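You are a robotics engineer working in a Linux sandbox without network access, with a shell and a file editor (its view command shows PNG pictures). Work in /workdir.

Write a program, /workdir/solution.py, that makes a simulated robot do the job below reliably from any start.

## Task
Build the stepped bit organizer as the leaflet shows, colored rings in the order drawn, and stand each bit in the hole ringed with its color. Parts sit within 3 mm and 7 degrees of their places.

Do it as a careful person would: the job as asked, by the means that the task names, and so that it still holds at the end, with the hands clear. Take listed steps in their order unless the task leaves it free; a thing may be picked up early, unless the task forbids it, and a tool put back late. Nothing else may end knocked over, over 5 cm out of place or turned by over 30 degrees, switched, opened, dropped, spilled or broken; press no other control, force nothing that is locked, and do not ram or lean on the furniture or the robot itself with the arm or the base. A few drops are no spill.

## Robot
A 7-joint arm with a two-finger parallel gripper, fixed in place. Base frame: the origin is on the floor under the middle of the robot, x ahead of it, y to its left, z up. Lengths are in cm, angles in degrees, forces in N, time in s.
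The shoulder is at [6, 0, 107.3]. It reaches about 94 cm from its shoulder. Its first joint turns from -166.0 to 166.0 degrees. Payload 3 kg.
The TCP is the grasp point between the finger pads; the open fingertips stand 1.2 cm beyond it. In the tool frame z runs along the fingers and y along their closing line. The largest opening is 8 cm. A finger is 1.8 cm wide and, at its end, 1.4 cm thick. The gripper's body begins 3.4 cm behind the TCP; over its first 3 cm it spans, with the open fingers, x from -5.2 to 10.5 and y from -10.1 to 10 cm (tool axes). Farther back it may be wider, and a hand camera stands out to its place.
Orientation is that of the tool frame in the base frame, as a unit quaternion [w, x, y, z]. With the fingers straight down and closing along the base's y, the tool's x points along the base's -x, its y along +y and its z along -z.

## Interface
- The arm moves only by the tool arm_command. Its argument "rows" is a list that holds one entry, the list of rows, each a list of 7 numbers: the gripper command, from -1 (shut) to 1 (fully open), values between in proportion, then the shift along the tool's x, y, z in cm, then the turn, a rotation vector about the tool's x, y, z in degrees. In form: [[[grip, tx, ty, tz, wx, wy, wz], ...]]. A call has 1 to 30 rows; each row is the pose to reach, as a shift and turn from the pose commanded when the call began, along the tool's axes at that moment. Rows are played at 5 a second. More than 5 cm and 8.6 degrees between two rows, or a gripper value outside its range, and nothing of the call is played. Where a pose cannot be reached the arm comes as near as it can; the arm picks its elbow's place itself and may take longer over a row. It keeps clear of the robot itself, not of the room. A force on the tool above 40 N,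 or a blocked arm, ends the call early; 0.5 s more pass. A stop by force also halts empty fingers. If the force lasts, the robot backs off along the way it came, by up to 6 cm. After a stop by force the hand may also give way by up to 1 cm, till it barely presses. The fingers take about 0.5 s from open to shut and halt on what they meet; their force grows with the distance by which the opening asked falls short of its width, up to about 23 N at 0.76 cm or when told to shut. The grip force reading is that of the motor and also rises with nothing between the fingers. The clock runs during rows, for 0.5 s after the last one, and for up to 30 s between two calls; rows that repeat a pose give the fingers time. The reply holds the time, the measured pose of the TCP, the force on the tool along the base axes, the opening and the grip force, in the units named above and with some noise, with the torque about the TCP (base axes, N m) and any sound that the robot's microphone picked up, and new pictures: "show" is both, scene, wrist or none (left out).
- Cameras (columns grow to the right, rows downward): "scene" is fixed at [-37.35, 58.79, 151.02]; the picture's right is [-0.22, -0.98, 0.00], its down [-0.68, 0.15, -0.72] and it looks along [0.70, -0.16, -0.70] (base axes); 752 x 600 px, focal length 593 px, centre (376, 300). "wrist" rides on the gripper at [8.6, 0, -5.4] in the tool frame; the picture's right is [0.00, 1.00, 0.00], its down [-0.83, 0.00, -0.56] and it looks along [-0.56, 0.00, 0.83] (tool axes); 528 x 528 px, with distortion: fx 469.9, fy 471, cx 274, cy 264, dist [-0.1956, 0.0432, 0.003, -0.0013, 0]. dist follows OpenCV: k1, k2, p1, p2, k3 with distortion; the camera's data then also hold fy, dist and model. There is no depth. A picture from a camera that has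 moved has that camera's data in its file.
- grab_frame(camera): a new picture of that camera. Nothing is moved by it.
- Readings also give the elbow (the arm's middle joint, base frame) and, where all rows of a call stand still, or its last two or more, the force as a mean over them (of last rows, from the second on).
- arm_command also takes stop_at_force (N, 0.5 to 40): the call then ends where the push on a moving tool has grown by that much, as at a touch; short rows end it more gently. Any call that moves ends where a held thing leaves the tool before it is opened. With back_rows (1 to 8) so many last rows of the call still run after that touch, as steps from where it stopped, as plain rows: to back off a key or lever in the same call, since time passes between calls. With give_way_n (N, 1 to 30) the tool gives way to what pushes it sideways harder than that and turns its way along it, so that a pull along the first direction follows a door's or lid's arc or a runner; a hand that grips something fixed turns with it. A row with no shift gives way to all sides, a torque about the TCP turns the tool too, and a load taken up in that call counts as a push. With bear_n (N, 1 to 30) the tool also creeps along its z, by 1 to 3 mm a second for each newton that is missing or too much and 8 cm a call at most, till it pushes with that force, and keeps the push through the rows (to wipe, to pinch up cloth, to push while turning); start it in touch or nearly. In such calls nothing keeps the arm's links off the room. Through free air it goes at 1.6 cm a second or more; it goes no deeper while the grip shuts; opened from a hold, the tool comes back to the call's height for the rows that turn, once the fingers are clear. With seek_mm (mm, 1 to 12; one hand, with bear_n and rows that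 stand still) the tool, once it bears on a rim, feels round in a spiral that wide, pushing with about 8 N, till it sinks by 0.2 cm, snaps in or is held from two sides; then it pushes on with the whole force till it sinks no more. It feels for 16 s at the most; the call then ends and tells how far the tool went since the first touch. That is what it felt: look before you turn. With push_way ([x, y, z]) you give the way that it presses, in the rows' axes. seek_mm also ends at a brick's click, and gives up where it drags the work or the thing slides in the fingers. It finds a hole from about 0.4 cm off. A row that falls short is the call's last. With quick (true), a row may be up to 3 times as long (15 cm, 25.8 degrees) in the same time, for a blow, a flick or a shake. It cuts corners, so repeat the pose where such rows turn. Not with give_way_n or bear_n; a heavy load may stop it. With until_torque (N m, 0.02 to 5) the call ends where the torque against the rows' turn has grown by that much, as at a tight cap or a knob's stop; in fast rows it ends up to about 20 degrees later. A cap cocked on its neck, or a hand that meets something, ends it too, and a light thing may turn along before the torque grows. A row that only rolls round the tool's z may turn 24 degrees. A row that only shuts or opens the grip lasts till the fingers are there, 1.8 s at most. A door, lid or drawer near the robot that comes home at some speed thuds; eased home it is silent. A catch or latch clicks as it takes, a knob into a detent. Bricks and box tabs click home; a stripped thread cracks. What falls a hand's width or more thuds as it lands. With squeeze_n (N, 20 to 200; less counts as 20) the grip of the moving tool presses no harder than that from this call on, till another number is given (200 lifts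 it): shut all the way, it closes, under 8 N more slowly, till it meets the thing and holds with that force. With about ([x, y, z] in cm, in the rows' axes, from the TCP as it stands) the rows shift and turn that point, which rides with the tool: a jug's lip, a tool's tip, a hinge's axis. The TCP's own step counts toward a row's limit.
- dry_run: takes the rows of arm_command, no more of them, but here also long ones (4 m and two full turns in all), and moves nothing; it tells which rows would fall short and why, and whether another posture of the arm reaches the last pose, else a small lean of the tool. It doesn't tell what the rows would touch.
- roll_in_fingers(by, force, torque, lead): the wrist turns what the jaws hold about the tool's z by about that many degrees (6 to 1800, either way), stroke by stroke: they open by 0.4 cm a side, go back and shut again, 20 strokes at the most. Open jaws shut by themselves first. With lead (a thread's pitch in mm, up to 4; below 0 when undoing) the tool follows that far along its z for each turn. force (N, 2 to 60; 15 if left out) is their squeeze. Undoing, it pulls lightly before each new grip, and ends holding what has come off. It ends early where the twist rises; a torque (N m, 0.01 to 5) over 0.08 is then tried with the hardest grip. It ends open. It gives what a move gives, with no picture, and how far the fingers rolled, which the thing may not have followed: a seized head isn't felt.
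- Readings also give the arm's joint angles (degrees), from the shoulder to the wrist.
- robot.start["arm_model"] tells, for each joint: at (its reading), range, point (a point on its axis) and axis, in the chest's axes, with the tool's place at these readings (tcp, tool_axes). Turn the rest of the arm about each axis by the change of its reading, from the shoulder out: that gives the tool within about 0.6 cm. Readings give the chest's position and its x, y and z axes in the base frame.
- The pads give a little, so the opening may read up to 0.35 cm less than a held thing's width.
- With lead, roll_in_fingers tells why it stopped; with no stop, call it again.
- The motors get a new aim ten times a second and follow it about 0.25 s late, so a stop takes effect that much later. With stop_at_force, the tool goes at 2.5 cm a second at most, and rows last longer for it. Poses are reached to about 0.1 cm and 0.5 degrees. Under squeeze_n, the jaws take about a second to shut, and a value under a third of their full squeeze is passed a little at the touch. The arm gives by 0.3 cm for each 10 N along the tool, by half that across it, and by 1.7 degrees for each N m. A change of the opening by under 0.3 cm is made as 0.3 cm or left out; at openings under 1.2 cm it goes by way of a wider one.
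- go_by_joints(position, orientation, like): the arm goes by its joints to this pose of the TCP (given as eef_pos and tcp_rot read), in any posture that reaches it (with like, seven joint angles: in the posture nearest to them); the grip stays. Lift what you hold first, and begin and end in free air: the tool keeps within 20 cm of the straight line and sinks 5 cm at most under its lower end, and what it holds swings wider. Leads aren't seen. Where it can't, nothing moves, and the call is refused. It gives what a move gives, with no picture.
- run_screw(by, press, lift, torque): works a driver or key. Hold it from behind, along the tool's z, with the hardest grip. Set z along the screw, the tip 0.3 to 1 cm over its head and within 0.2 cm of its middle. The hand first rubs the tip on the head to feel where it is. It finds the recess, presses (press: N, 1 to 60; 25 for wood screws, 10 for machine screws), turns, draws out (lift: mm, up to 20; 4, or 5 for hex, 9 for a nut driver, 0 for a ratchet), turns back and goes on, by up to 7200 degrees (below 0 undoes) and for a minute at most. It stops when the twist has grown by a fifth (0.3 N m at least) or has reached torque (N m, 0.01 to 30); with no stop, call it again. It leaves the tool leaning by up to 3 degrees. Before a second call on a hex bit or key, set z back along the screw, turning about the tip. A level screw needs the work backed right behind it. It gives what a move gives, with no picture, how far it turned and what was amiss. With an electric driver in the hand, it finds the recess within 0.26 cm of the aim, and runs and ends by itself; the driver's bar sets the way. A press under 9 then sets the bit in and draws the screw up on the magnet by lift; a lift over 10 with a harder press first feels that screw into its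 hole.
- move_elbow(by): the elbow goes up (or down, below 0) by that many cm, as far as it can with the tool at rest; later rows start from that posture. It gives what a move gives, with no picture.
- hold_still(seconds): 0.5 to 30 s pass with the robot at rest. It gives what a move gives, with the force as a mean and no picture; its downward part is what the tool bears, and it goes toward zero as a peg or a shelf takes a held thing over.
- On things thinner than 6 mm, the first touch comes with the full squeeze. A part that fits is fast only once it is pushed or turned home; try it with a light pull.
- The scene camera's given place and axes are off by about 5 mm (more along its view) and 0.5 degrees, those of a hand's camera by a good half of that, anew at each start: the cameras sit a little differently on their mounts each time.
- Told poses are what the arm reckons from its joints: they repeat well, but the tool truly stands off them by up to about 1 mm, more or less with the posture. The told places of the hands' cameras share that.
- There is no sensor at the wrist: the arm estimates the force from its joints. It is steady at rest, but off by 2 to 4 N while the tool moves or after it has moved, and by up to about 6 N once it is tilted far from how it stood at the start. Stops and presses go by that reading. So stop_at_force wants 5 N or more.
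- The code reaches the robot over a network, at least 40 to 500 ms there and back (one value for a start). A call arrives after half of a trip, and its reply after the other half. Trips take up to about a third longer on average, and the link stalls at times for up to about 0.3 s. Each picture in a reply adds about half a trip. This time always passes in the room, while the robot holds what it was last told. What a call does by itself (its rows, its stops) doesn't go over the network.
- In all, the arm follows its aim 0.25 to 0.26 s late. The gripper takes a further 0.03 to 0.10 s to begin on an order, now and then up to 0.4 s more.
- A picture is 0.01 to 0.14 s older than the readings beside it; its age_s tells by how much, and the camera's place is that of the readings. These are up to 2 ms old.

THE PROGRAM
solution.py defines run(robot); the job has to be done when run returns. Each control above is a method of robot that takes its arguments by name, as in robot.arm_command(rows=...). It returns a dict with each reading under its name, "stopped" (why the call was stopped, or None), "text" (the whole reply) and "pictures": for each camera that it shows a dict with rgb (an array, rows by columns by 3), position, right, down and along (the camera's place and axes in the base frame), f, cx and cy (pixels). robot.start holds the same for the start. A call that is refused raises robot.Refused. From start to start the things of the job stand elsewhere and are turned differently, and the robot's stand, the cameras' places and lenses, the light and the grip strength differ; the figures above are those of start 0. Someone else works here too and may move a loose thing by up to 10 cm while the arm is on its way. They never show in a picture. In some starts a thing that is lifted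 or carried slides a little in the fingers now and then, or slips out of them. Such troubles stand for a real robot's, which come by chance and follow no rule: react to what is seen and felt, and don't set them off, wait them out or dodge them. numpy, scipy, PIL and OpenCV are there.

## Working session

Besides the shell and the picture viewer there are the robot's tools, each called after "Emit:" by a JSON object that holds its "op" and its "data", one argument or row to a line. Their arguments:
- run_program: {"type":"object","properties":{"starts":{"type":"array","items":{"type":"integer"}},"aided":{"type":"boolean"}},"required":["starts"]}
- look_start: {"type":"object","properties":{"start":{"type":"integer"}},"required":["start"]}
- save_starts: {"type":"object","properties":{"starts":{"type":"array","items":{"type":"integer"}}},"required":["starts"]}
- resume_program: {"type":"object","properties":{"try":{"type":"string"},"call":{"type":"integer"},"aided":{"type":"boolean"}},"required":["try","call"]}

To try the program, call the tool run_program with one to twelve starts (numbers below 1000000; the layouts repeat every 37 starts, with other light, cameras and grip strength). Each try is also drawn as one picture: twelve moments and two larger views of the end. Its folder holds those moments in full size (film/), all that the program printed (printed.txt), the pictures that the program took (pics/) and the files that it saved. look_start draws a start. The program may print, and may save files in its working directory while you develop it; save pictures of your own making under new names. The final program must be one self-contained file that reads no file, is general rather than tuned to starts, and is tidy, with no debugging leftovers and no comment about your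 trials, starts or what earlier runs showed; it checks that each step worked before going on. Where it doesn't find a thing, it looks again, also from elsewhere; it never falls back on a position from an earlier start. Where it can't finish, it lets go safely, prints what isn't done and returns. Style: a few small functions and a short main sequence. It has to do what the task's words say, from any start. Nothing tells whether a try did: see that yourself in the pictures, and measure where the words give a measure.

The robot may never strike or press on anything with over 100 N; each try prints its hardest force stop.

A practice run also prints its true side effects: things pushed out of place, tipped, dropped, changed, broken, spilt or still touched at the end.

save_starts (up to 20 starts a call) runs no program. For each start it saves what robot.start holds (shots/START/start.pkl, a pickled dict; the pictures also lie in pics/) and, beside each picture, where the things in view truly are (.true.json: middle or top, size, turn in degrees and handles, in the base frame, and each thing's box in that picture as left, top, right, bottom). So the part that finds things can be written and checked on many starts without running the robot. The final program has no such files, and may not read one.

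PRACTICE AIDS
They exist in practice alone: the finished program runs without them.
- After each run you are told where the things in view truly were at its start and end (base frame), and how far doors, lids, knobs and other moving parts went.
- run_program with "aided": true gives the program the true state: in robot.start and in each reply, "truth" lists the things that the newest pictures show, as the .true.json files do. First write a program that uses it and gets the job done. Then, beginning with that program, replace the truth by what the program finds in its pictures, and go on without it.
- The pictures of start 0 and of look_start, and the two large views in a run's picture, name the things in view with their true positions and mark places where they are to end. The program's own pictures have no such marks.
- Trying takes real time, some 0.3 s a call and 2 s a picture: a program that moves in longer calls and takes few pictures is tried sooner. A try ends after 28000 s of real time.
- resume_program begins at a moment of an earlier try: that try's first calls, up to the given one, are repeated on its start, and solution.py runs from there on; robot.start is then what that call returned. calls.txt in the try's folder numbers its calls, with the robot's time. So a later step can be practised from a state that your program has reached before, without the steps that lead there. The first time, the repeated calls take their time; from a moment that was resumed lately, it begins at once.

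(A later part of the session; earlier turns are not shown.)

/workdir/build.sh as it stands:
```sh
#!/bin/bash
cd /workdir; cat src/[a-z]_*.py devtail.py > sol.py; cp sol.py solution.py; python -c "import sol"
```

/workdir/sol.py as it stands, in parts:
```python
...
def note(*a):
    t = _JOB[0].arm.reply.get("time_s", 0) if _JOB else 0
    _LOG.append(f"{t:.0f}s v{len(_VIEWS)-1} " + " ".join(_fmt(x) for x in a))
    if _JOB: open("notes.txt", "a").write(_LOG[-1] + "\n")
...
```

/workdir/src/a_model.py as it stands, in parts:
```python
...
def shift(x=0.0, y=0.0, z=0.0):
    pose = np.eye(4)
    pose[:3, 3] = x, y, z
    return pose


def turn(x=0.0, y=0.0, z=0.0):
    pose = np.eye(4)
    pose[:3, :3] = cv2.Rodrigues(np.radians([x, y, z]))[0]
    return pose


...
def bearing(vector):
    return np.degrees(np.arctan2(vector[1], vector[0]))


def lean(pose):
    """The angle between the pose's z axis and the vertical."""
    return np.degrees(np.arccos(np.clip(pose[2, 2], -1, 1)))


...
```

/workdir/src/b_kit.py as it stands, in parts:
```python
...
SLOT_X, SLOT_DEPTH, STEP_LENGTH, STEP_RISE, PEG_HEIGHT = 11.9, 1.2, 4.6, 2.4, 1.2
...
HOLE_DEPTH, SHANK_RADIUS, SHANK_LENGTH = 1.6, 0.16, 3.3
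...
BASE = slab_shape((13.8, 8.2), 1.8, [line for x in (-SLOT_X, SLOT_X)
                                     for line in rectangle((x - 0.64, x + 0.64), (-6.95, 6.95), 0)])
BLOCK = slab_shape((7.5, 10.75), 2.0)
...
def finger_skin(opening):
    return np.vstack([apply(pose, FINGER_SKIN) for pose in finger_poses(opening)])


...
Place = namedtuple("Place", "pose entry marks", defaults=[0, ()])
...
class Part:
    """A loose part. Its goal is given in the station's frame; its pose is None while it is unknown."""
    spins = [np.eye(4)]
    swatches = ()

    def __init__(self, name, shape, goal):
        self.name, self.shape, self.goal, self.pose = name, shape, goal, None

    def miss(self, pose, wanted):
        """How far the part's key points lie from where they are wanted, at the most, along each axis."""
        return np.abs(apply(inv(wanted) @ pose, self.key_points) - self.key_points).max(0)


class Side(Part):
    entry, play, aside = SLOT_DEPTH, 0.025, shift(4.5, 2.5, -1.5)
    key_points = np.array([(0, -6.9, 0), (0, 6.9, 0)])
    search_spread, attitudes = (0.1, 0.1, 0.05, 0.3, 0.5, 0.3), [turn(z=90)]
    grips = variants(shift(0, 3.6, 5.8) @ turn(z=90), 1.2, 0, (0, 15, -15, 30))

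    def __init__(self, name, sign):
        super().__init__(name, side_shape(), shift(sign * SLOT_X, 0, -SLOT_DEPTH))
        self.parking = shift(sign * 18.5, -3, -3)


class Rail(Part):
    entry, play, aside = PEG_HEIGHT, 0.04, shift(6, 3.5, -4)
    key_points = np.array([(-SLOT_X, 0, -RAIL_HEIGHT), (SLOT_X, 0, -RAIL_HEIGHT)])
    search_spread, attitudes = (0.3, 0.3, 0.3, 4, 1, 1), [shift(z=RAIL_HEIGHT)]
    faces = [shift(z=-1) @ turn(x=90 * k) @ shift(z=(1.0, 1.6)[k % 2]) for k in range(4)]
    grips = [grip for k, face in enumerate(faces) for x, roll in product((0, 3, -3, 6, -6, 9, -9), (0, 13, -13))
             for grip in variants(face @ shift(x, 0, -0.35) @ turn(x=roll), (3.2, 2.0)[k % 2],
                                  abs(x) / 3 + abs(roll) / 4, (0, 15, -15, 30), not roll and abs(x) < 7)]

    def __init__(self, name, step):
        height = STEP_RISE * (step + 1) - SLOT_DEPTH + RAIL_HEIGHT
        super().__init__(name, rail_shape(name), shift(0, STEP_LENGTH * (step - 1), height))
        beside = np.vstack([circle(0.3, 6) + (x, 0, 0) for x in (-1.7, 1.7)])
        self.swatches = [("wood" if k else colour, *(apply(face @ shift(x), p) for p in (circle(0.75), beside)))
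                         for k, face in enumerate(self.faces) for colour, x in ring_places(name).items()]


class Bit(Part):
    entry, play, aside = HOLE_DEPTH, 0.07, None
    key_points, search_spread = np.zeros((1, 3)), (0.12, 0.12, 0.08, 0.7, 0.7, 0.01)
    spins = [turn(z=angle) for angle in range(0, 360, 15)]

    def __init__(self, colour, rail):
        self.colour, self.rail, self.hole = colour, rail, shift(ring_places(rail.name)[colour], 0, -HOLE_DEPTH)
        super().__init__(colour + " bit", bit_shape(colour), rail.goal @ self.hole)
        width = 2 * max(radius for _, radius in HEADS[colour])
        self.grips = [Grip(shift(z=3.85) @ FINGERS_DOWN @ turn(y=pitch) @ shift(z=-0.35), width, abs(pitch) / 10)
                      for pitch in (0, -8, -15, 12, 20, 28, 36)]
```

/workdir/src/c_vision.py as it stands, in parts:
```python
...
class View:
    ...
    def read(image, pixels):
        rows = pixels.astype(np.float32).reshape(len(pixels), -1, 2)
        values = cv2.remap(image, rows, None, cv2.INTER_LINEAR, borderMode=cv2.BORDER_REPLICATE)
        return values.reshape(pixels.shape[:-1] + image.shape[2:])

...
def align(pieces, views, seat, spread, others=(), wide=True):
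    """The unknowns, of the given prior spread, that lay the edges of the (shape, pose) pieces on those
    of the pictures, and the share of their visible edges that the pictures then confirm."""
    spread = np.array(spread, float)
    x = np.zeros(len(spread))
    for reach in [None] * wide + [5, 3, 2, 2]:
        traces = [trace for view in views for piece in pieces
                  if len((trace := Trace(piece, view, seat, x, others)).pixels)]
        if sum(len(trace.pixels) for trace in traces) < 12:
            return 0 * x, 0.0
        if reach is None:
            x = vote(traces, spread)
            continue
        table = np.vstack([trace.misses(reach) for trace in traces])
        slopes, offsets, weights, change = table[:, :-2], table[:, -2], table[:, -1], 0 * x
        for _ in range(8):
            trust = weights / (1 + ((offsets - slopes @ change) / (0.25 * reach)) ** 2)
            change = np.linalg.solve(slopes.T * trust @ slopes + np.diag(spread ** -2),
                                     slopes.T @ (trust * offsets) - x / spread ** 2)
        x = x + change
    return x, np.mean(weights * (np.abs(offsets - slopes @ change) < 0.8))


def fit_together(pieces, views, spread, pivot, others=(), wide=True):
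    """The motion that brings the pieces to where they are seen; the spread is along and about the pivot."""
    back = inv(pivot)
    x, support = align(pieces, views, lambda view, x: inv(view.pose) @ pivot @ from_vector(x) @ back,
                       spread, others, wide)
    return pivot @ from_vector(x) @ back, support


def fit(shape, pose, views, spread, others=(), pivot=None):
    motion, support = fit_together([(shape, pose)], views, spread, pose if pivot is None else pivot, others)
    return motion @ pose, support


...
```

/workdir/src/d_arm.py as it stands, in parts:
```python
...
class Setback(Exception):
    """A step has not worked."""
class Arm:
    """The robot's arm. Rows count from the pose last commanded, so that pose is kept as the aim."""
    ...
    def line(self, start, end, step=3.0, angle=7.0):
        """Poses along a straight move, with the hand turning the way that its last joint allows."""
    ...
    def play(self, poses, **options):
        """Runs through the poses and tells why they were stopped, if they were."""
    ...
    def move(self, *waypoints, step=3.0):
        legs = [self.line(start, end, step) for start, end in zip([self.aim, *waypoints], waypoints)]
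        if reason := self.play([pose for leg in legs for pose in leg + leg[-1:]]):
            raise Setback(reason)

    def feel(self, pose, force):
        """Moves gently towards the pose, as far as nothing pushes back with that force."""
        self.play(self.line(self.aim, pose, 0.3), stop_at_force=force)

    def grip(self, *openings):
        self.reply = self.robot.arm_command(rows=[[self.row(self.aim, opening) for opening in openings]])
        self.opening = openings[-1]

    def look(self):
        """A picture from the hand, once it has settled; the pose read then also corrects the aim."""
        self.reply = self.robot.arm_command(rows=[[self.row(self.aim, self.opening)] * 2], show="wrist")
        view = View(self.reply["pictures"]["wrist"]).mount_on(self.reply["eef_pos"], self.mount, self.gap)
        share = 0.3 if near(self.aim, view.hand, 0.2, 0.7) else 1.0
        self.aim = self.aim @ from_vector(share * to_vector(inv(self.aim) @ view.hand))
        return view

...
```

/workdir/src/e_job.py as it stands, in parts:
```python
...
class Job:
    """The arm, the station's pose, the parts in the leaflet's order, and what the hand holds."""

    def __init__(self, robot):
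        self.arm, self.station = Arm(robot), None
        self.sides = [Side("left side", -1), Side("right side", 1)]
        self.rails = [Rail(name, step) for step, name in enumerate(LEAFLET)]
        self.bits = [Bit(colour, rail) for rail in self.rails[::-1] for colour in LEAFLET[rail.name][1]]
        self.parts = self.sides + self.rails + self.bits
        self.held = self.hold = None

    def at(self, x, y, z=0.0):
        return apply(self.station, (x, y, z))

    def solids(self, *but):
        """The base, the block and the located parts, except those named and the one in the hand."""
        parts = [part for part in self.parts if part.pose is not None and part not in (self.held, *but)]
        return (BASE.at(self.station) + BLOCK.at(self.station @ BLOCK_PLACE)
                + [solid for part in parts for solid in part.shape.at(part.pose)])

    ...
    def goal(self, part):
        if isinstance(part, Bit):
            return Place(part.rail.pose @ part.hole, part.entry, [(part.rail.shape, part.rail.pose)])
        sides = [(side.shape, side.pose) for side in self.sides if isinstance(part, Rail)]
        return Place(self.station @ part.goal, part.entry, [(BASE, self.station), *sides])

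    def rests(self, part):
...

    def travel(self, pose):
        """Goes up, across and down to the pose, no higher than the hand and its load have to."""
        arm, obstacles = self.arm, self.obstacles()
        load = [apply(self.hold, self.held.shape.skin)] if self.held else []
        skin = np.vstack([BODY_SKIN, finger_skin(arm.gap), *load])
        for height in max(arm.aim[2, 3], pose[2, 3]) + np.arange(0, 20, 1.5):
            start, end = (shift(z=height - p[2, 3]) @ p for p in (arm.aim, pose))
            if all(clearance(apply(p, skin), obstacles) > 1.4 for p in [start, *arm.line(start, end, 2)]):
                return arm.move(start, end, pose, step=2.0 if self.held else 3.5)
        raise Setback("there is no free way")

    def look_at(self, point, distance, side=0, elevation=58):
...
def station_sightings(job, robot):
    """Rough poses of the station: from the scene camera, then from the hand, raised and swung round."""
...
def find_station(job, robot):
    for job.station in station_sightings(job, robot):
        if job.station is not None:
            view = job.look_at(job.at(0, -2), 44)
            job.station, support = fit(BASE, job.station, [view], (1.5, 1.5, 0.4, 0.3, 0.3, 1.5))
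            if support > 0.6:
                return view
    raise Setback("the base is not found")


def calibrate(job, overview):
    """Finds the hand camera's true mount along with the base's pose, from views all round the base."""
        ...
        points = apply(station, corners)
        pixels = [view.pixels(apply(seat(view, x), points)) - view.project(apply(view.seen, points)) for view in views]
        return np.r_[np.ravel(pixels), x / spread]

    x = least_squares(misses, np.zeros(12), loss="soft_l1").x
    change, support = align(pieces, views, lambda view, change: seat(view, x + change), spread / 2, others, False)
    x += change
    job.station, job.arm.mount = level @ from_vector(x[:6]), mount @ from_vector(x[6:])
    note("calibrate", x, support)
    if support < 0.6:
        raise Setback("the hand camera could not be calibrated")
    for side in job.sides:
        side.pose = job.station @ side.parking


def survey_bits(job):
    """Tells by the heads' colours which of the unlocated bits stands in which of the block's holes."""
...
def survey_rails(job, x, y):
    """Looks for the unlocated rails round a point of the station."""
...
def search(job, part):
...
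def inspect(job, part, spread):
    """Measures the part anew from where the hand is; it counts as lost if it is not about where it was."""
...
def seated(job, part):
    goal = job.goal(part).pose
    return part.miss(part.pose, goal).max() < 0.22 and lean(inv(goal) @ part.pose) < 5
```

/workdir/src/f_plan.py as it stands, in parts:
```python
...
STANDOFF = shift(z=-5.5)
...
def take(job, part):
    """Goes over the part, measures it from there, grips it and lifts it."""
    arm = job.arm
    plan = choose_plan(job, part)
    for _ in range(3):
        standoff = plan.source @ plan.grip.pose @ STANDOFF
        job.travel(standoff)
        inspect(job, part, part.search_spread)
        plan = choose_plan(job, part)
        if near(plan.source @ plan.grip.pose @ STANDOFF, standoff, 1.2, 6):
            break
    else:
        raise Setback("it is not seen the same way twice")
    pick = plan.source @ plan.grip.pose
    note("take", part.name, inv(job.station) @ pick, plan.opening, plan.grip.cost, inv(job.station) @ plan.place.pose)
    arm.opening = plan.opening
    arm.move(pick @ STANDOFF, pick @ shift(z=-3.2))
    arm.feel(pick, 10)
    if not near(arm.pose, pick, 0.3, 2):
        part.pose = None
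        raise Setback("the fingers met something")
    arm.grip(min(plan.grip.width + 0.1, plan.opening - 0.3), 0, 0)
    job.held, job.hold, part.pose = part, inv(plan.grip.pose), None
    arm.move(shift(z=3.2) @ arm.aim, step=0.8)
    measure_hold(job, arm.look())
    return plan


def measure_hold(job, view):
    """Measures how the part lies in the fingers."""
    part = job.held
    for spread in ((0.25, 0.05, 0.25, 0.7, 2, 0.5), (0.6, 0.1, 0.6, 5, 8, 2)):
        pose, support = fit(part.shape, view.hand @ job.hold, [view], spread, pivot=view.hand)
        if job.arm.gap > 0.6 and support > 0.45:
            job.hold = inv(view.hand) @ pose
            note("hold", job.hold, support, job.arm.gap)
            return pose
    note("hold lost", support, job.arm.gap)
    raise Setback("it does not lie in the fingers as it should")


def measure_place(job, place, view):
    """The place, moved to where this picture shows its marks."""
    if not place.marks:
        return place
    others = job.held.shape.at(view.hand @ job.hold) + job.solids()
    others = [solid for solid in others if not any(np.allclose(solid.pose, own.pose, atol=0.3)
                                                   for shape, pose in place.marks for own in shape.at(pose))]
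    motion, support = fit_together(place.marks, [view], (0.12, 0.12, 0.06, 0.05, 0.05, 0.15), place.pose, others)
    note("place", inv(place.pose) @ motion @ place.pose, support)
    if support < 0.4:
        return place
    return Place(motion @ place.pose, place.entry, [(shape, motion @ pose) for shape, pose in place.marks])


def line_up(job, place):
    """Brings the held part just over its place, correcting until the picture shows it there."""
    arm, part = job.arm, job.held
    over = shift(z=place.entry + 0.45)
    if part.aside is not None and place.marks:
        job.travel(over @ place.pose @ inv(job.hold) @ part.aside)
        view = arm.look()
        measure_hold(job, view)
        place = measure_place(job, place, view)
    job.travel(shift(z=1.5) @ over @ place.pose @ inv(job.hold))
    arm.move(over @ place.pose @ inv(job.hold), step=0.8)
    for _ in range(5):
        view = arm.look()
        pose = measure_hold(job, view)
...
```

```bash
cd /workdir; grep "TRIAL\|calib\| rail .* rail\|SETB\|CRASH" runs/012_start1/notes.txt | cut -c1-170 | sed 's/^[0-9]*s v[0-9]* TRIAL//'
```

```text
31s v4 calibrate [-0.18 -0.26  0.   -0.    0.01  0.29  0.31 -0.18  0.02  0.26 -0.16 -0.35] 0.93
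59s v8 rail five hole rail True 0.77 [-30.49  -3.03   0.13  -0.19  -0.23  89.99]
59s v8 rail four hole rail True 0.84 [ -42.83    2.2    -0.25    7.75   -3.61 -123.59]
59s v8 rail three hole rail True 0.78 [-24.18  -3.04   0.19   3.55   3.66  89.95]
 left  [-0.07 -0.08  0.07  0.04] -> None None end [-0.07 -0.08  0.07 -0.23 -0.14 -0.02]
 left  [ 0.   -0.01  1.13  0.02] -> [0.08 0.02 1.   0.02] None end [ 0.02  0.03  0.07  0.04  0.19 -0.11]
 left  [-0.05 -0.04  0.06 -0.07] -> None None end [-0.04 -0.07  0.06 -0.31  0.02 -0.02]
 left  [-0.04 -0.03  0.04  0.02] -> None None end [-0.04 -0.01  0.04 -0.05  0.03 -0.02]
 left  [ 0.04 -0.17  1.19  0.01] -> [ 0.04 -0.17  1.1   0.12] None end [ 0.04 -0.63  0.72 -4.65  0.25 -0.02]
 left  [-0.    0.01  0.17  0.08] -> None None end [-0.01 -0.02  0.2  -0.17 -0.13  0.05]
 left  [-0.04  0.01  0.19  0.04] -> None None end [-0.03  0.02  0.18  0.1  -0.09 -0.04]
 left  [0.04 0.09 1.32 0.02] -> [0.05 0.14 1.13 0.17] None end [0.03 0.11 0.19 0.2  0.09 0.02]
 left  [0.02 0.08 0.15 0.05] -> None None end [0.03 0.08 0.15 0.27 0.04 0.03]
 left  [-0.03  0.05  0.95  0.16] -> [-0.01 -0.03  0.82 -0.1 ] None end [-0.01 -0.37  0.78 -3.85  0.1   0.26]
 left  [-0.16  0.08  1.38  0.19] -> [-0.11  0.06  1.34 -0.19] None end [-0.14  0.04  1.37  0.33 -0.19 -0.24]
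 left  [-0.08 -0.03  1.37  0.2 ] -> [-0.04 -0.01  1.25  0.08] None end [-0.05 -0.    0.21 -0.07  0.05  0.13]
 left  [0.19 0.02 1.39 0.04] -> [0.14 0.05 1.23 0.06] None end [ 0.09  0.1   0.13  0.56  0.14 -0.04]
 left  [ 0.05  0.01  0.22 -0.08] -> None None end [ 0.06  0.01  0.23 -0.27 -0.27 -0.02]
 left  [-0.09  0.06  1.44 -0.01] -> [ 0.03 -0.03  1.24 -0.07] None end [-0.04  0.08  0.22  0.19 -0.42 -0.05]
 left  [-0.05  0.    1.08  0.06] -> [-0.09 -0.15  0.97 -0.05] None end [-0.11 -0.16  0.29 -0.94 -0.03  0.15]
 left  [ 0.04  0.14  1.43 -0.14] -> [ 0.07 -0.01  1.41  0.01] None end [ 0.03  0.05  1.42 -0.39 -0.2  -0.3 ]
 left  [-0.04  0.1   1.39  0.28] -> [-0.04 -0.01  1.19 -0.11] None end [-0.04  0.08  0.19  0.11  0.25 -0.15]
 left  [-0.07  0.01  1.29 -0.19] -> [-0.05  0.04  1.15 -0.05] None end [-0.07  0.06  0.19  0.05 -0.03 -0.14]
 left  [-0.01 -0.1   0.99 -0.03] -> [ 0.04 -0.17  0.91 -0.26] None end [ 0.05 -0.44  0.71 -4.08  0.19  0.06]
 five  [-0.08 -0.03  0.06  0.13] -> None None end [-0.08 -0.04  0.08  0.23 -0.1   0.01]
 five  [-0.01 -0.08  0.04  0.08] -> None None end [-0.01 -0.08  0.04  0.13 -0.1   0.05]
 five  [-0.05  0.07  1.09  0.03] -> [-0.08  0.08  0.94 -0.07] None end [-0.08  0.08  0.06  0.08 -0.1  -0.11]
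 five  [ 0.01 -0.04  1.02 -0.06] -> [ 0.04 -0.16  0.91 -0.16] None end [-0.04 -0.12  0.08 -0.08 -0.08 -0.02]
 five  [ 0.01 -0.07  1.02 -0.  ] -> [ 0.11 -0.14  0.96 -0.  ] None end [ 0.04 -0.14  0.04  0.13 -0.09  0.09]
 five  [ 0.02 -0.06  0.05 -0.01] -> None None end [ 0.04 -0.06  0.08 -0.13  0.05  0.02]
 five  [0.02 0.08 0.05 0.07] -> None None end [ 0.02  0.08  0.05 -0.09 -0.05 -0.02]
 five  [0.01 0.07 0.04 0.07] -> None None end [ 0.01  0.07  0.04  0.01 -0.05  0.06]
 five  [-0.03  0.09  0.05  0.07] -> None None end [-0.02  0.08  0.05  0.01 -0.05  0.06]
 five  [ 0.02 -0.02  0.03  0.07] -> None None end [ 0.02 -0.02  0.03  0.04 -0.01  0.03]
 five  [-0.07  0.08  1.08  0.06] -> [-0.14  0.09  0.97 -0.05] None end [-0.12  0.1   0.04  0.13 -0.02 -0.12]
 five  [-0.09 -0.04  0.05 -0.07] -> None None end [-0.09 -0.04  0.05  0.12 -0.03 -0.12]
 five  [0.06 0.03 0.05 0.06] -> None None end [ 0.09 -0.04  0.08  0.06  0.    0.13]
 five  [0.05 0.09 1.01 0.16] -> [ 0.07  0.09  0.89 -0.2 ] None end [ 0.02  0.13  0.06  0.26 -0.01 -0.1 ]
 five  [-0.11 -0.03  1.04 -0.02] -> [-0.11 -0.    0.87 -0.17] None end [-0.1  -0.01  0.05  0.08 -0.01 -0.13]
 five  [-0.1  -0.07  0.06 -0.18] -> None None end [-0.09 -0.07  0.06  0.09 -0.   -0.11]
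 five  [ 0.04  0.11  1.09 -0.16] -> [ 0.05  0.06  0.93 -0.06] None end [ 0.06  0.1   0.06 -0.09  0.09  0.13]
 five  [-0.02  0.12  0.04  0.24] -> None None end [-0.06  0.08  0.06 -0.13  0.    0.11]
 five  [-0.01  0.06  0.96 -0.02] -> [-0.06  0.05  0.91  0.08] None end [-0.03  0.06  0.01  0.38 -0.08 -0.09]
 five  [ 0.04 -0.04  0.52 -0.07] -> [ 0.05 -0.08  0.37 -0.07] None end [ 0.02 -0.06  0.05 -0.04  0.03 -0.12]
 grey  [-0.18 -0.08  0.08  0.03] -> None None end [-0.17 -0.06  0.09  0.22 -0.49 -0.01]
 grey  [ 0.21 -0.03  1.71  0.03] -> [0.15 0.02 1.57 0.03] None end [-0.1   0.03  0.11  0.17  3.32  0.  ]
 grey  [-0.2  -0.05  1.47  0.03] -> [-0.21 -0.11  1.39  0.03] None end [-0.14 -0.06  0.08  0.31 -0.95 -0.01]
 grey  [-0.01 -0.14  1.6   0.04] -> [ 0.01 -0.14  1.42  0.04] None end [-0.13 -0.14  0.11  0.4   2.16  0.  ]
 grey  [ 0.07 -0.18  1.63  0.02] -> [ 0.12 -0.2   1.52  0.03] None end [-0.07 -0.18  0.07  0.14  2.81 -0.03]
 grey  [-0.09 -0.06  0.1  -0.05] -> None None end [-0.12 -0.05  0.11 -0.11  0.56 -0.04]
 grey  [-0.01  0.01  0.1   0.07] -> None None end [-0.07  0.01  0.12 -0.27  0.86 -0.03]
 grey  [0.12 0.21 1.69 0.05] -> [0.04 0.19 1.57 0.06] None end [-0.04  0.12  1.54 -1.13  0.99 -0.07]
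 grey  [-0.09  0.05  1.49 -0.02] -> [-0.04  0.18  1.39  0.01] None end [-0.06  0.19  0.12 -0.    0.77  0.02]
 grey  [ 0.03 -0.11  1.7   0.11] -> [ 0.06 -0.11  1.53  0.12] None end [-0.01 -0.02  0.07  0.78  1.3   0.17]
 grey  [-0.35  0.2   1.69  0.17] -> [-0.27  0.22  1.57  0.17] None end [-0.05  0.12  1.51 -0.83 -3.34  0.05]
 grey  [-0.13  0.02  0.11  0.08] -> None None end [-0.15  0.01  0.11  0.08 -0.16  0.08]
 grey  [0.2  0.03 1.66 0.02] -> [ 0.16 -0.    1.54  0.12] None end [-0.08  0.06  0.1   0.16  3.2   0.07]
 grey  [0.01 0.05 1.51 0.08] -> [0.   0.1  1.39 0.21] None end [-0.04  0.12  0.09 -0.05  1.43  0.11]
 grey  [-0.23  0.1   1.68  0.27] -> [-0.25  0.09  1.48  0.15] None end [-0.07  0.06  0.08 -0.08 -1.66  0.11]
 grey  [-0.21 -0.23  1.68  0.13] -> [-0.15 -0.17  1.55 -0.3 ] None end [-0.05 -0.02  0.07  1.46 -0.93 -0.23]
 grey  [ 0.06  0.07  1.56 -0.19] -> [ 0.    0.14  1.45 -0.21] None end [-0.15  0.04  0.08 -0.69  2.8  -0.33]
 grey  [-0.1   0.09  0.08  0.05] -> None None end [-0.16  0.07  0.09  0.02  0.02  0.03]
 grey  [-0.14  0.08  1.47  0.12] -> [-0.13  0.11  1.41  0.  ] None end [-0.2   0.11  0.11 -0.29  0.91 -0.02]
 grey  [ 0.03 -0.13  1.7   0.13] -> [ 0.07 -0.14  1.55  0.06] None end [-0.27  0.03  0.27  1.22  4.39  0.16]
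```

```bash
cd /workdir && python - <<'E'
import re
s=open('src/c_vision.py').read()
s=s.replace("for reach in [None] * wide + [5, 3, 2, 2]:","for reach in [None, 5, 3, 2, 2] if wide else [3, 2]:")
s=s.replace('''def fit(shape, pose, views, spread, others=(), pivot=None):
    motion, support = fit_together([(shape, pose)], views, spread, pose if pivot is None else pivot, others)
''','''def fit(shape, pose, views, spread, others=(), pivot=None, wide=True):
    motion, support = fit_together([(shape, pose)], views, spread, pose if pivot is None else pivot, others, wide)
''')
open('src/c_vision.py','w').write(s)

s=open('src/b_kit.py').read()
s=s.replace("entry, play, aside = SLOT_DEPTH, 0.025, shift(4.5, 2.5, -1.5)","entry, hover, play, aside = SLOT_DEPTH, 0.35, 0.06, shift(4.5, 2.5, -1.5)")
s=s.replace("entry, play, aside = PEG_HEIGHT, 0.04, shift(6, 3.5, -4)","entry, hover, play, aside = PEG_HEIGHT, 0.4, 0.1, shift(6, 3.5, -4)")
s=s.replace("entry, play, aside = HOLE_DEPTH, 0.07, None","entry, hover, play, aside = HOLE_DEPTH, 0.85, 0.15, None")
s=s.replace("(0.12, 0.12, 0.08, 0.7, 0.7, 0.01)","(0.08, 0.08, 0.04, 1.5, 1.5, 0.01)")
s=s.replace("self.name, self.shape, self.goal, self.pose = name, shape, goal, None","self.name, self.shape, self.goal, self.pose, self.done = name, shape, goal, None, False")
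s=s.replace("Its goal is given in the station's frame","Its goal is given on the base")
open('src/b_kit.py','w').write(s)

s=open('src/d_arm.py').read()
s=s.replace('''        legs = [self.line(start, end, step) for start, end in zip([self.aim, *waypoints], waypoints)]
        if reason := self.play([pose for leg in legs for pose in leg + leg[-1:]]):
''','''        legs = [self.line(start, end, step) for start, end in zip([self.aim, *waypoints], waypoints)]
        if reason := self.play([pose for leg in legs for pose in leg + leg[-1:] * (len(leg) > 1)]):
''')
s=s.replace('''        """Moves gently towards the pose, as far as nothing pushes back with that force."""
        self.play(self.line(self.aim, pose, 0.3), stop_at_force=force)
''','''        """Moves gently towards the pose, as far as nothing pushes back with that force."""
        self.play(self.line(self.aim, pose, 0.4), stop_at_force=force)

    def wiggle(self, centre, radius):
        """Presses lightly, circles and twists about the centre, so that a part on a rim finds its way in."""
        poses = []
        for i in range(1, 22):
            size = min(i / 10, 1) * (i < 20)
            step = turn(z=75 * i) @ shift(size * radius, 0, -0.14) @ turn(z=size * 0.5 * np.sin(1.9 * i) - 75 * i)
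            poses.append(centre @ step @ inv(centre) @ self.aim)
        self.play(poses, stop_at_force=14)
''')
open('src/d_arm.py','w').write(s)

s=open('src/e_job.py').read()
s=s.replace('''    """The arm, the station's pose, the parts in the leaflet's order, and what the hand holds."""''','''    """The arm, the poses of the station and the base, the parts in the leaflet's order, and what is held."""''')
s=s.replace("self.arm, self.station = Arm(robot), None","self.arm, self.station, self.base = Arm(robot), None, None")
s=s.replace("return (BASE.at(self.station) + BLOCK","return (BASE.at(self.base) + BLOCK")
s=s.replace('''        return Place(self.station @ part.goal, part.entry, [(BASE, self.station), *sides])
''','''        return Place(self.base @ part.goal, part.entry, [(BASE, self.base), *sides])

    def move_base(self, pose):
        """Notes that the base has shifted on the mat, along with all that is built on it."""
        self.base = shift(*pose[:2, 3], self.base[2, 3]) @ turn(z=bearing(pose[:, 0]))
        for part in self.parts:
            if part.done:
                part.pose = self.base @ part.goal
''')
s=s.replace('''    for job.station in station_sightings(job, robot):
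        if job.station is not None:
            view = job.look_at(job.at(0, -2), 44)
            job.station, support = fit(BASE, job.station, [view], (1.5, 1.5, 0.4, 0.3, 0.3, 1.5))
            if support > 0.6:
                return view
''','''    for rough in station_sightings(job, robot):
        if rough is not None:
            job.station = job.base = rough
            view = job.look_at(job.at(0, -2), 44)
            job.station, support = fit(BASE, rough, [view], (1.5, 1.5, 0.4, 0.3, 0.3, 1.5))
            if support > 0.6:
                job.base = job.station
                return view
''')
s=s.replace('''    note("calibrate", x, support)''','''    job.base = job.station
    note("calibrate", x, support)''')
s=s.replace('''    goal = job.goal(part).pose
    return part.miss(part.pose, goal).max() < 0.22 and lean(inv(goal) @ part.pose) < 5
''','''    goal = job.goal(part).pose
    return part.miss(part.pose, goal).max() < 0.3 and lean(inv(goal) @ part.pose) < 6
''')
open('src/e_job.py','w').write(s)

s=open('src/f_plan.py').read()
a=s.index('def measure_hold')
s=s[:a]+'''def measure_hold(job, view):
    """Measures how the part lies in the fingers; a slide has to show clearly to be believed."""
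    part, expected = job.held, view.hand @ job.hold
    if job.arm.gap < 0.6:
        raise Setback("it has slipped out of the fingers")
    pose, support = fit(part.shape, expected, [view], (0.05, 0.03, 0.05, 0.3, 0.5, 0.3), pivot=view.hand, wide=False)
    for spread in ((0.25, 0.05, 0.25, 0.7, 2.5, 0.5), (0.6, 0.1, 0.6, 5, 8, 2))[:1 + (support < 0.6)]:
        slid, better = fit(part.shape, expected, [view], spread, pivot=view.hand)
        if better > support + 0.06:
            pose, support = slid, better
    note("hold", inv(view.hand) @ pose @ inv(job.hold), support, job.arm.gap)
    if support < 0.35:
        raise Setback("it does not lie in the fingers as it should")
    job.hold = inv(view.hand) @ pose
    return pose


def measure_place(job, place, view):
    """Where this picture shows the place to be, by its marks."""
    own = [solid.pose for shape, pose in place.marks for solid in shape.at(pose)]
    others = [solid for solid in job.solids() if not any(np.allclose(solid.pose, pose, atol=0.01) for pose in own)]
    others += job.held.shape.at(view.hand @ job.hold)
    motion, support = fit_together(place.marks, [view], (0.15, 0.15, 0.06, 0.05, 0.05, 0.3), place.pose, others)
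    note("place", inv(place.pose) @ motion @ place.pose, support)
    if support < 0.35:
        raise Setback("its place is not where it was")
    return motion @ place.pose


def line_up(job, place):
    """Brings the held part just over its place, and tells where the pictures show that place."""
    arm, part, target = job.arm, job.held, place.pose
    over = shift(z=place.entry + part.hover)
    if part.aside is not None and place.marks:
        job.travel(over @ target @ inv(job.hold) @ part.aside)
        view = arm.look()
        measure_hold(job, view)
        target = measure_place(job, place, view)
    job.travel(over @ target @ inv(job.hold), lead=1.5)
    for _ in range(3):
        view = arm.look()
        pose = measure_hold(job, view)
        if part.aside is None:
            target = measure_place(job, place, view)
        miss = part.miss(pose, over @ target)
        note("line up", inv(over @ target) @ pose, miss)
        if miss[:2].max() > part.play / 2 or miss[2] > 0.2:
            arm.move(over @ target @ inv(pose) @ arm.aim)
        if miss[:2].max() < (2 * part.play if place.marks else 0.5) and miss[2] < 0.3:
            break
    return target


def put(job, place):
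    """Lowers the held part into its place and lets go once it is seen to be down."""
    arm, part = job.arm, job.held
    for offset in (0, 0, 1, -1, 2, -2):
        target = line_up(job, place)
        above = arm.aim @ shift(offset * part.play)
        bottom = shift(z=-place.entry - part.hover - 0.3) @ above
        if offset:
            arm.move(above)
        arm.feel(bottom, 6)
        note("touch", inv(target) @ arm.pose @ job.hold)
        if place.entry and part.miss(arm.pose @ job.hold, target)[2] > 0.3:
            arm.wiggle(target, 1.6 * part.play)
            arm.feel(shift(z=bottom[2, 3] - arm.aim[2, 3]) @ arm.aim, 7)
        pose = measure_hold(job, arm.look())
        note("down", inv(target) @ pose, arm.reply["ft_force"])
        if part.miss(pose, target)[2] < (0.3 if place.entry else 0.6):
            return release(job, pose)
        arm.move(shift(z=above[2, 3] - arm.aim[2, 3] + 0.5) @ arm.aim, step=0.8)
    raise Setback("it does not go in")


def release(job, pose):
    arm = job.arm
    job.held.pose, job.held = pose, None
    arm.grip(arm.gap + 0.8, arm.gap + 0.8)
    arm.move(arm.aim @ STANDOFF, step=1.5)


def install(job, part):
    """Takes the part to its goal, as often as it takes."""
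    for _ in range(4):
        try:
            if part.pose is None:
                search(job, part)
            if not seated(job, part):
                put(job, take(job, part).place)
                inspect(job, part, (0.1, 0.1, 0.1, 1, 1, 0.3))
            note("seated?", inv(job.goal(part).pose) @ part.pose)
            if seated(job, part):
                part.pose, part.done = job.goal(part).pose, True
                return True
        except Setback as setback:
            print(f"{part.name}: {setback}")
            note("SETBACK", part.name, str(setback), inv(job.station) @ job.arm.pose)
            if job.held:
                job.arm.look()
                job.arm.move(shift(z=8) @ job.arm.aim)
                lost = (inv(job.station) @ job.arm.pose)[:2, 3]
                job.held = None
                job.arm.opening = 8
                for side in (-35, 35):
                    job.look_at(job.at(*lost), 32, side, 68)
                return False
            job.arm.move(job.arm.aim @ STANDOFF)
    return False


def run(robot):
    job = Job(robot)
    calibrate(job, find_station(job, robot))
    survey_bits(job)
    survey_rails(job, -36, -3)
    for part in job.parts:
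        if not install(job, part):
            print("not done:", part.name)
            break
    job.arm.opening = 8
    job.look_at(job.at(0, 0, 5), 36)
'''
s=s.replace('''    arm.opening = plan.opening
    arm.move(pick @ STANDOFF, pick @ shift(z=-3.2))
''','''    arm.opening = plan.opening
    arm.move(pick @ shift(z=-3.2), step=1.0)
''')
s=s.replace('''        standoff = plan.source @ plan.grip.pose @ STANDOFF
        job.travel(standoff)
''','''        standoff, arm.opening = plan.source @ plan.grip.pose @ STANDOFF, plan.opening
        job.travel(standoff)
''')
open('src/f_plan.py','w').write(s)

s=open('src/e_job.py').read()
s=s.replace('''    def travel(self, pose):
        """Goes up, across and down to the pose, no higher than the hand and its load have to."""''','''    def travel(self, pose, lead=0.0):
        """Goes up, across and down to the pose, no higher than the hand, its load and the lead call for."""''')
s=s.replace("for height in max(arm.aim[2, 3], pose[2, 3]) + np.arange(0, 20, 1.5):","for height in max(arm.aim[2, 3], pose[2, 3] + lead) + np.arange(0, 20, 1.0):")
s=s.replace("step=2.0 if self.held else 3.5","step=2.5 if self.held else 4.0")
s=s.replace("finger_skin(arm.gap), *load","finger_skin(max(arm.gap, arm.opening)), *load")
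open('src/e_job.py','w').write(s)
E
./build.sh
```

```text
(no output)
```

Emit:
{"op": "run_program", "data": {
  "starts": [2,3,5,16]
}}

```text
start 2: the program ran to its end; ended at 204 s after 109 calls; force stops 0; side effects: none; picture: runs/013_start2/film.png
truly, at the start (base frame, cm): stepped side middle [37.5, 52.4, 78.6], turned -45.0 degrees; stepped side middle [63.7, 26.2, 78.6], turned -45.0 degrees; pink cone stone middle [73.5, 19.8, 78.7], turned -45.0 degrees; green barrel stone middle [69.3, 8.5, 78.5], turned -45.0 degrees; orange bullet stone middle [73.9, 27.3, 78.7], turned -45.0 degrees; blue wheel stone middle [62.2, 15.6, 78.1], turned -45.0 degrees; grey cup stone middle [73.2, 12.4, 78.3], turned -45.0 degrees; five hole rail middle [29.1, 60.9, 76.5], turned 45.0 degrees; brown coarse drum middle [77.4, 23.7, 78.4], turned -45.0 degrees; black fine drum middle [66.1, 19.5, 78.3], turned -45.0 degrees; red flap sander middle [77.1, 16.3, 78.1], turned -45.0 degrees; purple abrasive buff middle [65.8, 12.1, 78.2], turned -45.0 degrees; four hole rail middle [20.3, 73.4, 76.0], turned -89.0 degrees; white felt bob middle [70.0, 23.4, 78.3], turned -45.0 degrees; yellow cotton mop middle [81.0, 20.2, 78.2], turned -45.0 degrees; teal rubber point middle [69.6, 15.9, 78.8], turned -45.0 degrees
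truly, at the end (base frame, cm): stepped side middle [44.3, 49.8, 80.4], turned -45.0 degrees; stepped side middle [61.2, 33.1, 80.4], turned -45.0 degrees; pink cone stone middle [73.5, 19.8, 78.7], turned -45.0 degrees; green barrel stone middle [69.3, 8.5, 78.5], turned -45.0 degrees; orange bullet stone middle [73.9, 27.3, 78.7], turned -45.0 degrees; blue wheel stone middle [62.2, 15.6, 78.1], turned -45.0 degrees; grey cup stone middle [73.2, 12.4, 78.3], turned -45.0 degrees; five hole rail middle [49.5, 38.2, 79.6], turned -45.0 degrees; brown coarse drum middle [77.4, 23.7, 78.4], turned -45.0 degrees; black fine drum middle [66.1, 19.5, 78.3], turned -45.0 degrees; red flap sander middle [77.1, 16.3, 78.1], turned -45.0 degrees; purple abrasive buff middle [65.8, 12.1, 78.2], turned -45.0 degrees; four hole rail middle [20.3, 73.4, 76.0], turned -89.0 degrees; white felt bob middle [70.0, 23.4, 78.3], turned -45.0 degrees; yellow cotton mop middle [81.0, 20.2, 78.2], turned -45.0 degrees; teal rubber point middle [69.6, 16.0, 78.8], turned -45.0 degrees
four hole rail: stopped in row 5: the held thing left the tool; the commanded pose is now the measured one
not done: four hole rail

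start 3: the program ran to its end; ended at 47 s after 24 calls; force stops 0; side effects: none; picture: runs/013_start3/film.png
truly, at the start (base frame, cm): stepped side middle [44.6, 59.5, 78.6], turned -45.0 degrees; stepped side middle [70.8, 33.3, 78.6], turned -45.0 degrees; pink cone stone middle [80.6, 26.9, 78.7], turned -45.0 degrees; green barrel stone middle [76.4, 15.6, 78.5], turned -45.0 degrees; orange bullet stone middle [81.0, 34.3, 78.7], turned -45.0 degrees; blue wheel stone middle [69.3, 22.7, 78.1], turned -45.0 degrees; grey cup stone middle [80.3, 19.5, 78.3], turned -45.0 degrees; five hole rail middle [27.6, 79.6, 75.0], turned -149.0 degrees; brown coarse drum middle [84.5, 30.8, 78.4], turned -45.0 degrees; black fine drum middle [73.2, 26.6, 78.3], turned -45.0 degrees; red flap sander middle [84.2, 23.4, 78.1], turned -45.0 degrees; purple abrasive buff middle [72.8, 19.1, 78.2], turned -45.0 degrees; four hole rail middle [31.7, 72.4, 76.5], turned 45.0 degrees; white felt bob middle [77.1, 30.4, 78.3], turned -45.0 degrees; yellow cotton mop middle [88.0, 27.3, 78.2], turned -45.0 degrees; teal rubber point middle [76.7, 23.0, 78.8], turned -45.0 degrees
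truly, at the end (base frame, cm): stepped side middle [44.6, 59.5, 78.6], turned -45.0 degrees; stepped side middle [70.8, 33.3, 78.6], turned -45.0 degrees; pink cone stone middle [80.6, 26.9, 78.7], turned -45.0 degrees; green barrel stone middle [76.4, 15.6, 78.5], turned -45.0 degrees; orange bullet stone middle [81.0, 34.3, 78.7], turned -45.0 degrees; blue wheel stone middle [69.3, 22.7, 78.1], turned -45.0 degrees; grey cup stone middle [80.3, 19.5, 78.3], turned -45.0 degrees; five hole rail middle [27.6, 79.6, 75.0], turned -149.0 degrees; brown coarse drum middle [84.5, 30.8, 78.4], turned -45.0 degrees; black fine drum middle [73.2, 26.6, 78.3], turned -45.0 degrees; red flap sander middle [84.2, 23.4, 78.1], turned -45.0 degrees; purple abrasive buff middle [72.8, 19.1, 78.2], turned -45.0 degrees; four hole rail middle [31.7, 72.4, 76.5], turned 45.0 degrees; white felt bob middle [77.1, 30.4, 78.3], turned -45.0 degrees; yellow cotton mop middle [88.0, 27.3, 78.2], turned -45.0 degrees; teal rubber point middle [76.7, 23.0, 78.8], turned -45.0 degrees
ils(job, -36, -3)
    ~~~~~~~~~~~~^^^^^^^^^^^^^^
  File "solution.py", line 847, in survey_rails
    views = [job.look_at(job.at(x, y), 48, side, 66) for side in (-40, 40)]
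             ~~~~~~~~~~~^^^^^^^^^^^^^^^^^^^^^^^^^^^^
  File "solution.py", line 763, in look_at
    self.travel(pose)
    ~~~~~~~~~~~^^^^^^
  File "solution.py", line 754, in travel
    return arm.move(start, end, pose, step=2.5 if self.held else 4.0)
           ~~~~~~~~^^^^^^^^^^^^^^^^^^^^^^^^^^^^^^^^^^^^^^^^^^^^^^^^^^
  File "solution.py", line 662, in move
    raise Setback(reason)
<run_path>.Setback: the arm fell short

start 5: the program ran to its end; ended at 161 s after 93 calls; force stops 0; side effects: none; picture: runs/013_start5/film.png
truly, at the start (base frame, cm): stepped side middle [68.6, 10.5, 78.6], turned -90.0 degrees; stepped side middle [68.6, -26.5, 78.6], turned -90.0 degrees; pink cone stone middle [71.0, -38.0, 78.7], turned -90.0 degrees; green barrel stone middle [60.0, -43.0, 78.5], turned -90.0 degrees; orange bullet stone middle [76.5, -33.0, 78.7], turned -90.0 degrees; blue wheel stone middle [60.0, -33.0, 78.1], turned -90.0 degrees; grey cup stone middle [65.5, -43.0, 78.3], turned -90.0 degrees; five hole rail middle [68.6, 22.5, 76.5], turned 0.0 degrees; brown coarse drum middle [76.5, -38.0, 78.4], turned -90.0 degrees; black fine drum middle [65.5, -33.0, 78.3], turned -90.0 degrees; red flap sander middle [71.0, -43.0, 78.1], turned -90.0 degrees; purple abrasive buff middle [60.0, -38.0, 78.2], turned -90.0 degrees; four hole rail middle [73.7, 33.8, 75.7], turned -180.0 degrees; white felt bob middle [71.0, -33.0, 78.3], turned -90.0 degrees; yellow cotton mop middle [76.5, -43.0, 78.2], turned -90.0 degrees; teal rubber point middle [65.5, -38.0, 78.8], turned -90.0 degrees
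truly, at the end (base frame, cm): stepped side middle [71.6, 3.9, 80.4], turned -90.0 degrees; stepped side middle [71.6, -19.9, 80.4], turned -90.0 degrees; pink cone stone middle [71.0, -38.0, 78.7], turned -90.0 degrees; green barrel stone middle [60.0, -43.0, 78.5], turned -90.0 degrees; orange bullet stone middle [76.5, -33.0, 78.7], turned -90.0 degrees; blue wheel stone middle [60.0, -33.0, 78.1], turned -90.0 degrees; grey cup stone middle [65.5, -43.0, 78.3], turned -90.0 degrees; five hole rail middle [67.0, -8.0, 79.6], turned -90.0 degrees; brown coarse drum middle [76.5, -38.0, 78.4], turned -90.0 degrees; black fine drum middle [65.5, -33.0, 78.3], turned -90.0 degrees; red flap sander middle [71.0, -43.0, 78.1], turned -90.0 degrees; purple abrasive buff middle [60.0, -38.0, 78.2], turned -90.0 degrees; four hole rail middle [73.7, 33.8, 75.7], turned -180.0 degrees; white felt bob middle [71.0, -33.0, 78.3], turned -90.0 degrees; yellow cotton mop middle [76.5, -43.0, 78.2], turned -90.0 degrees; teal rubber point middle [65.5, -38.0, 78.8], turned -90.0 degrees
four hole rail: no grip reaches it
four hole rail: no grip reaches it
four hole rail: no grip reaches it
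four hole rail: no grip reaches it
not done: four hole rail

start 16: the program ran to its end; ended at 594 s after 336 calls; force stops 0; side effects: none; picture: runs/013_start16/film.png
truly, at the start (base frame, cm): stepped side middle [37.5, 59.5, 78.6], turned -45.0 degrees; stepped side middle [63.7, 33.3, 78.6], turned -45.0 degrees; pink cone stone middle [73.5, 26.9, 78.7], turned -45.0 degrees; green barrel stone middle [69.3, 15.6, 78.5], turned -45.0 degrees; orange bullet stone middle [73.9, 34.3, 78.7], turned -45.0 degrees; blue wheel stone middle [62.2, 22.7, 78.1], turned -45.0 degrees; grey cup stone middle [73.2, 19.5, 78.3], turned -45.0 degrees; five hole rail middle [30.5, 67.3, 76.5], turned -136.0 degrees; brown coarse drum middle [77.4, 30.8, 78.4], turned -45.0 degrees; black fine drum middle [66.1, 26.6, 78.3], turned -45.0 degrees; red flap sander middle [77.1, 23.4, 78.1], turned -45.0 degrees; purple abrasive buff middle [65.8, 19.1, 78.2], turned -45.0 degrees; four hole rail middle [27.7, 77.9, 76.5], turned 29.0 degrees; white felt bob middle [70.0, 30.4, 78.3], turned -45.0 degrees; yellow cotton mop middle [81.0, 27.3, 78.2], turned -45.0 degrees; teal rubber point middle [69.6, 23.0, 78.8], turned -45.0 degrees
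truly, at the end (base frame, cm): stepped side middle [44.3, 56.9, 80.4], turned -45.0 degrees; stepped side middle [61.1, 40.0, 80.4], turned -45.0 degrees; pink cone stone middle [43.2, 51.5, 81.8], turned -45.0 degrees; green barrel stone middle [46.3, 48.3, 81.6], turned -45.0 degrees; orange bullet stone middle [49.4, 45.2, 81.8], turned -45.0 degrees; blue wheel stone middle [52.5, 42.0, 81.1], turned -19.0 degrees; grey cup stone middle [55.6, 39.0, 81.4], turned -46.0 degrees; five hole rail middle [49.4, 45.2, 79.6], turned -45.0 degrees; brown coarse drum middle [47.1, 53.9, 83.9], turned -45.0 degrees; black fine drum middle [50.8, 50.3, 83.8], turned -45.0 degrees; red flap sander middle [54.5, 46.6, 83.6], turned -46.0 degrees; purple abrasive buff middle [58.1, 42.9, 83.7], turned -30.0 degrees; four hole rail middle [52.7, 48.4, 82.0], turned -45.0 degrees; white felt bob middle [51.4, 56.1, 86.1], turned -45.0 degrees; yellow cotton mop middle [55.9, 51.6, 86.0], turned -46.0 degrees; teal rubber point middle [60.4, 47.1, 86.7], turned -45.0 degrees
```

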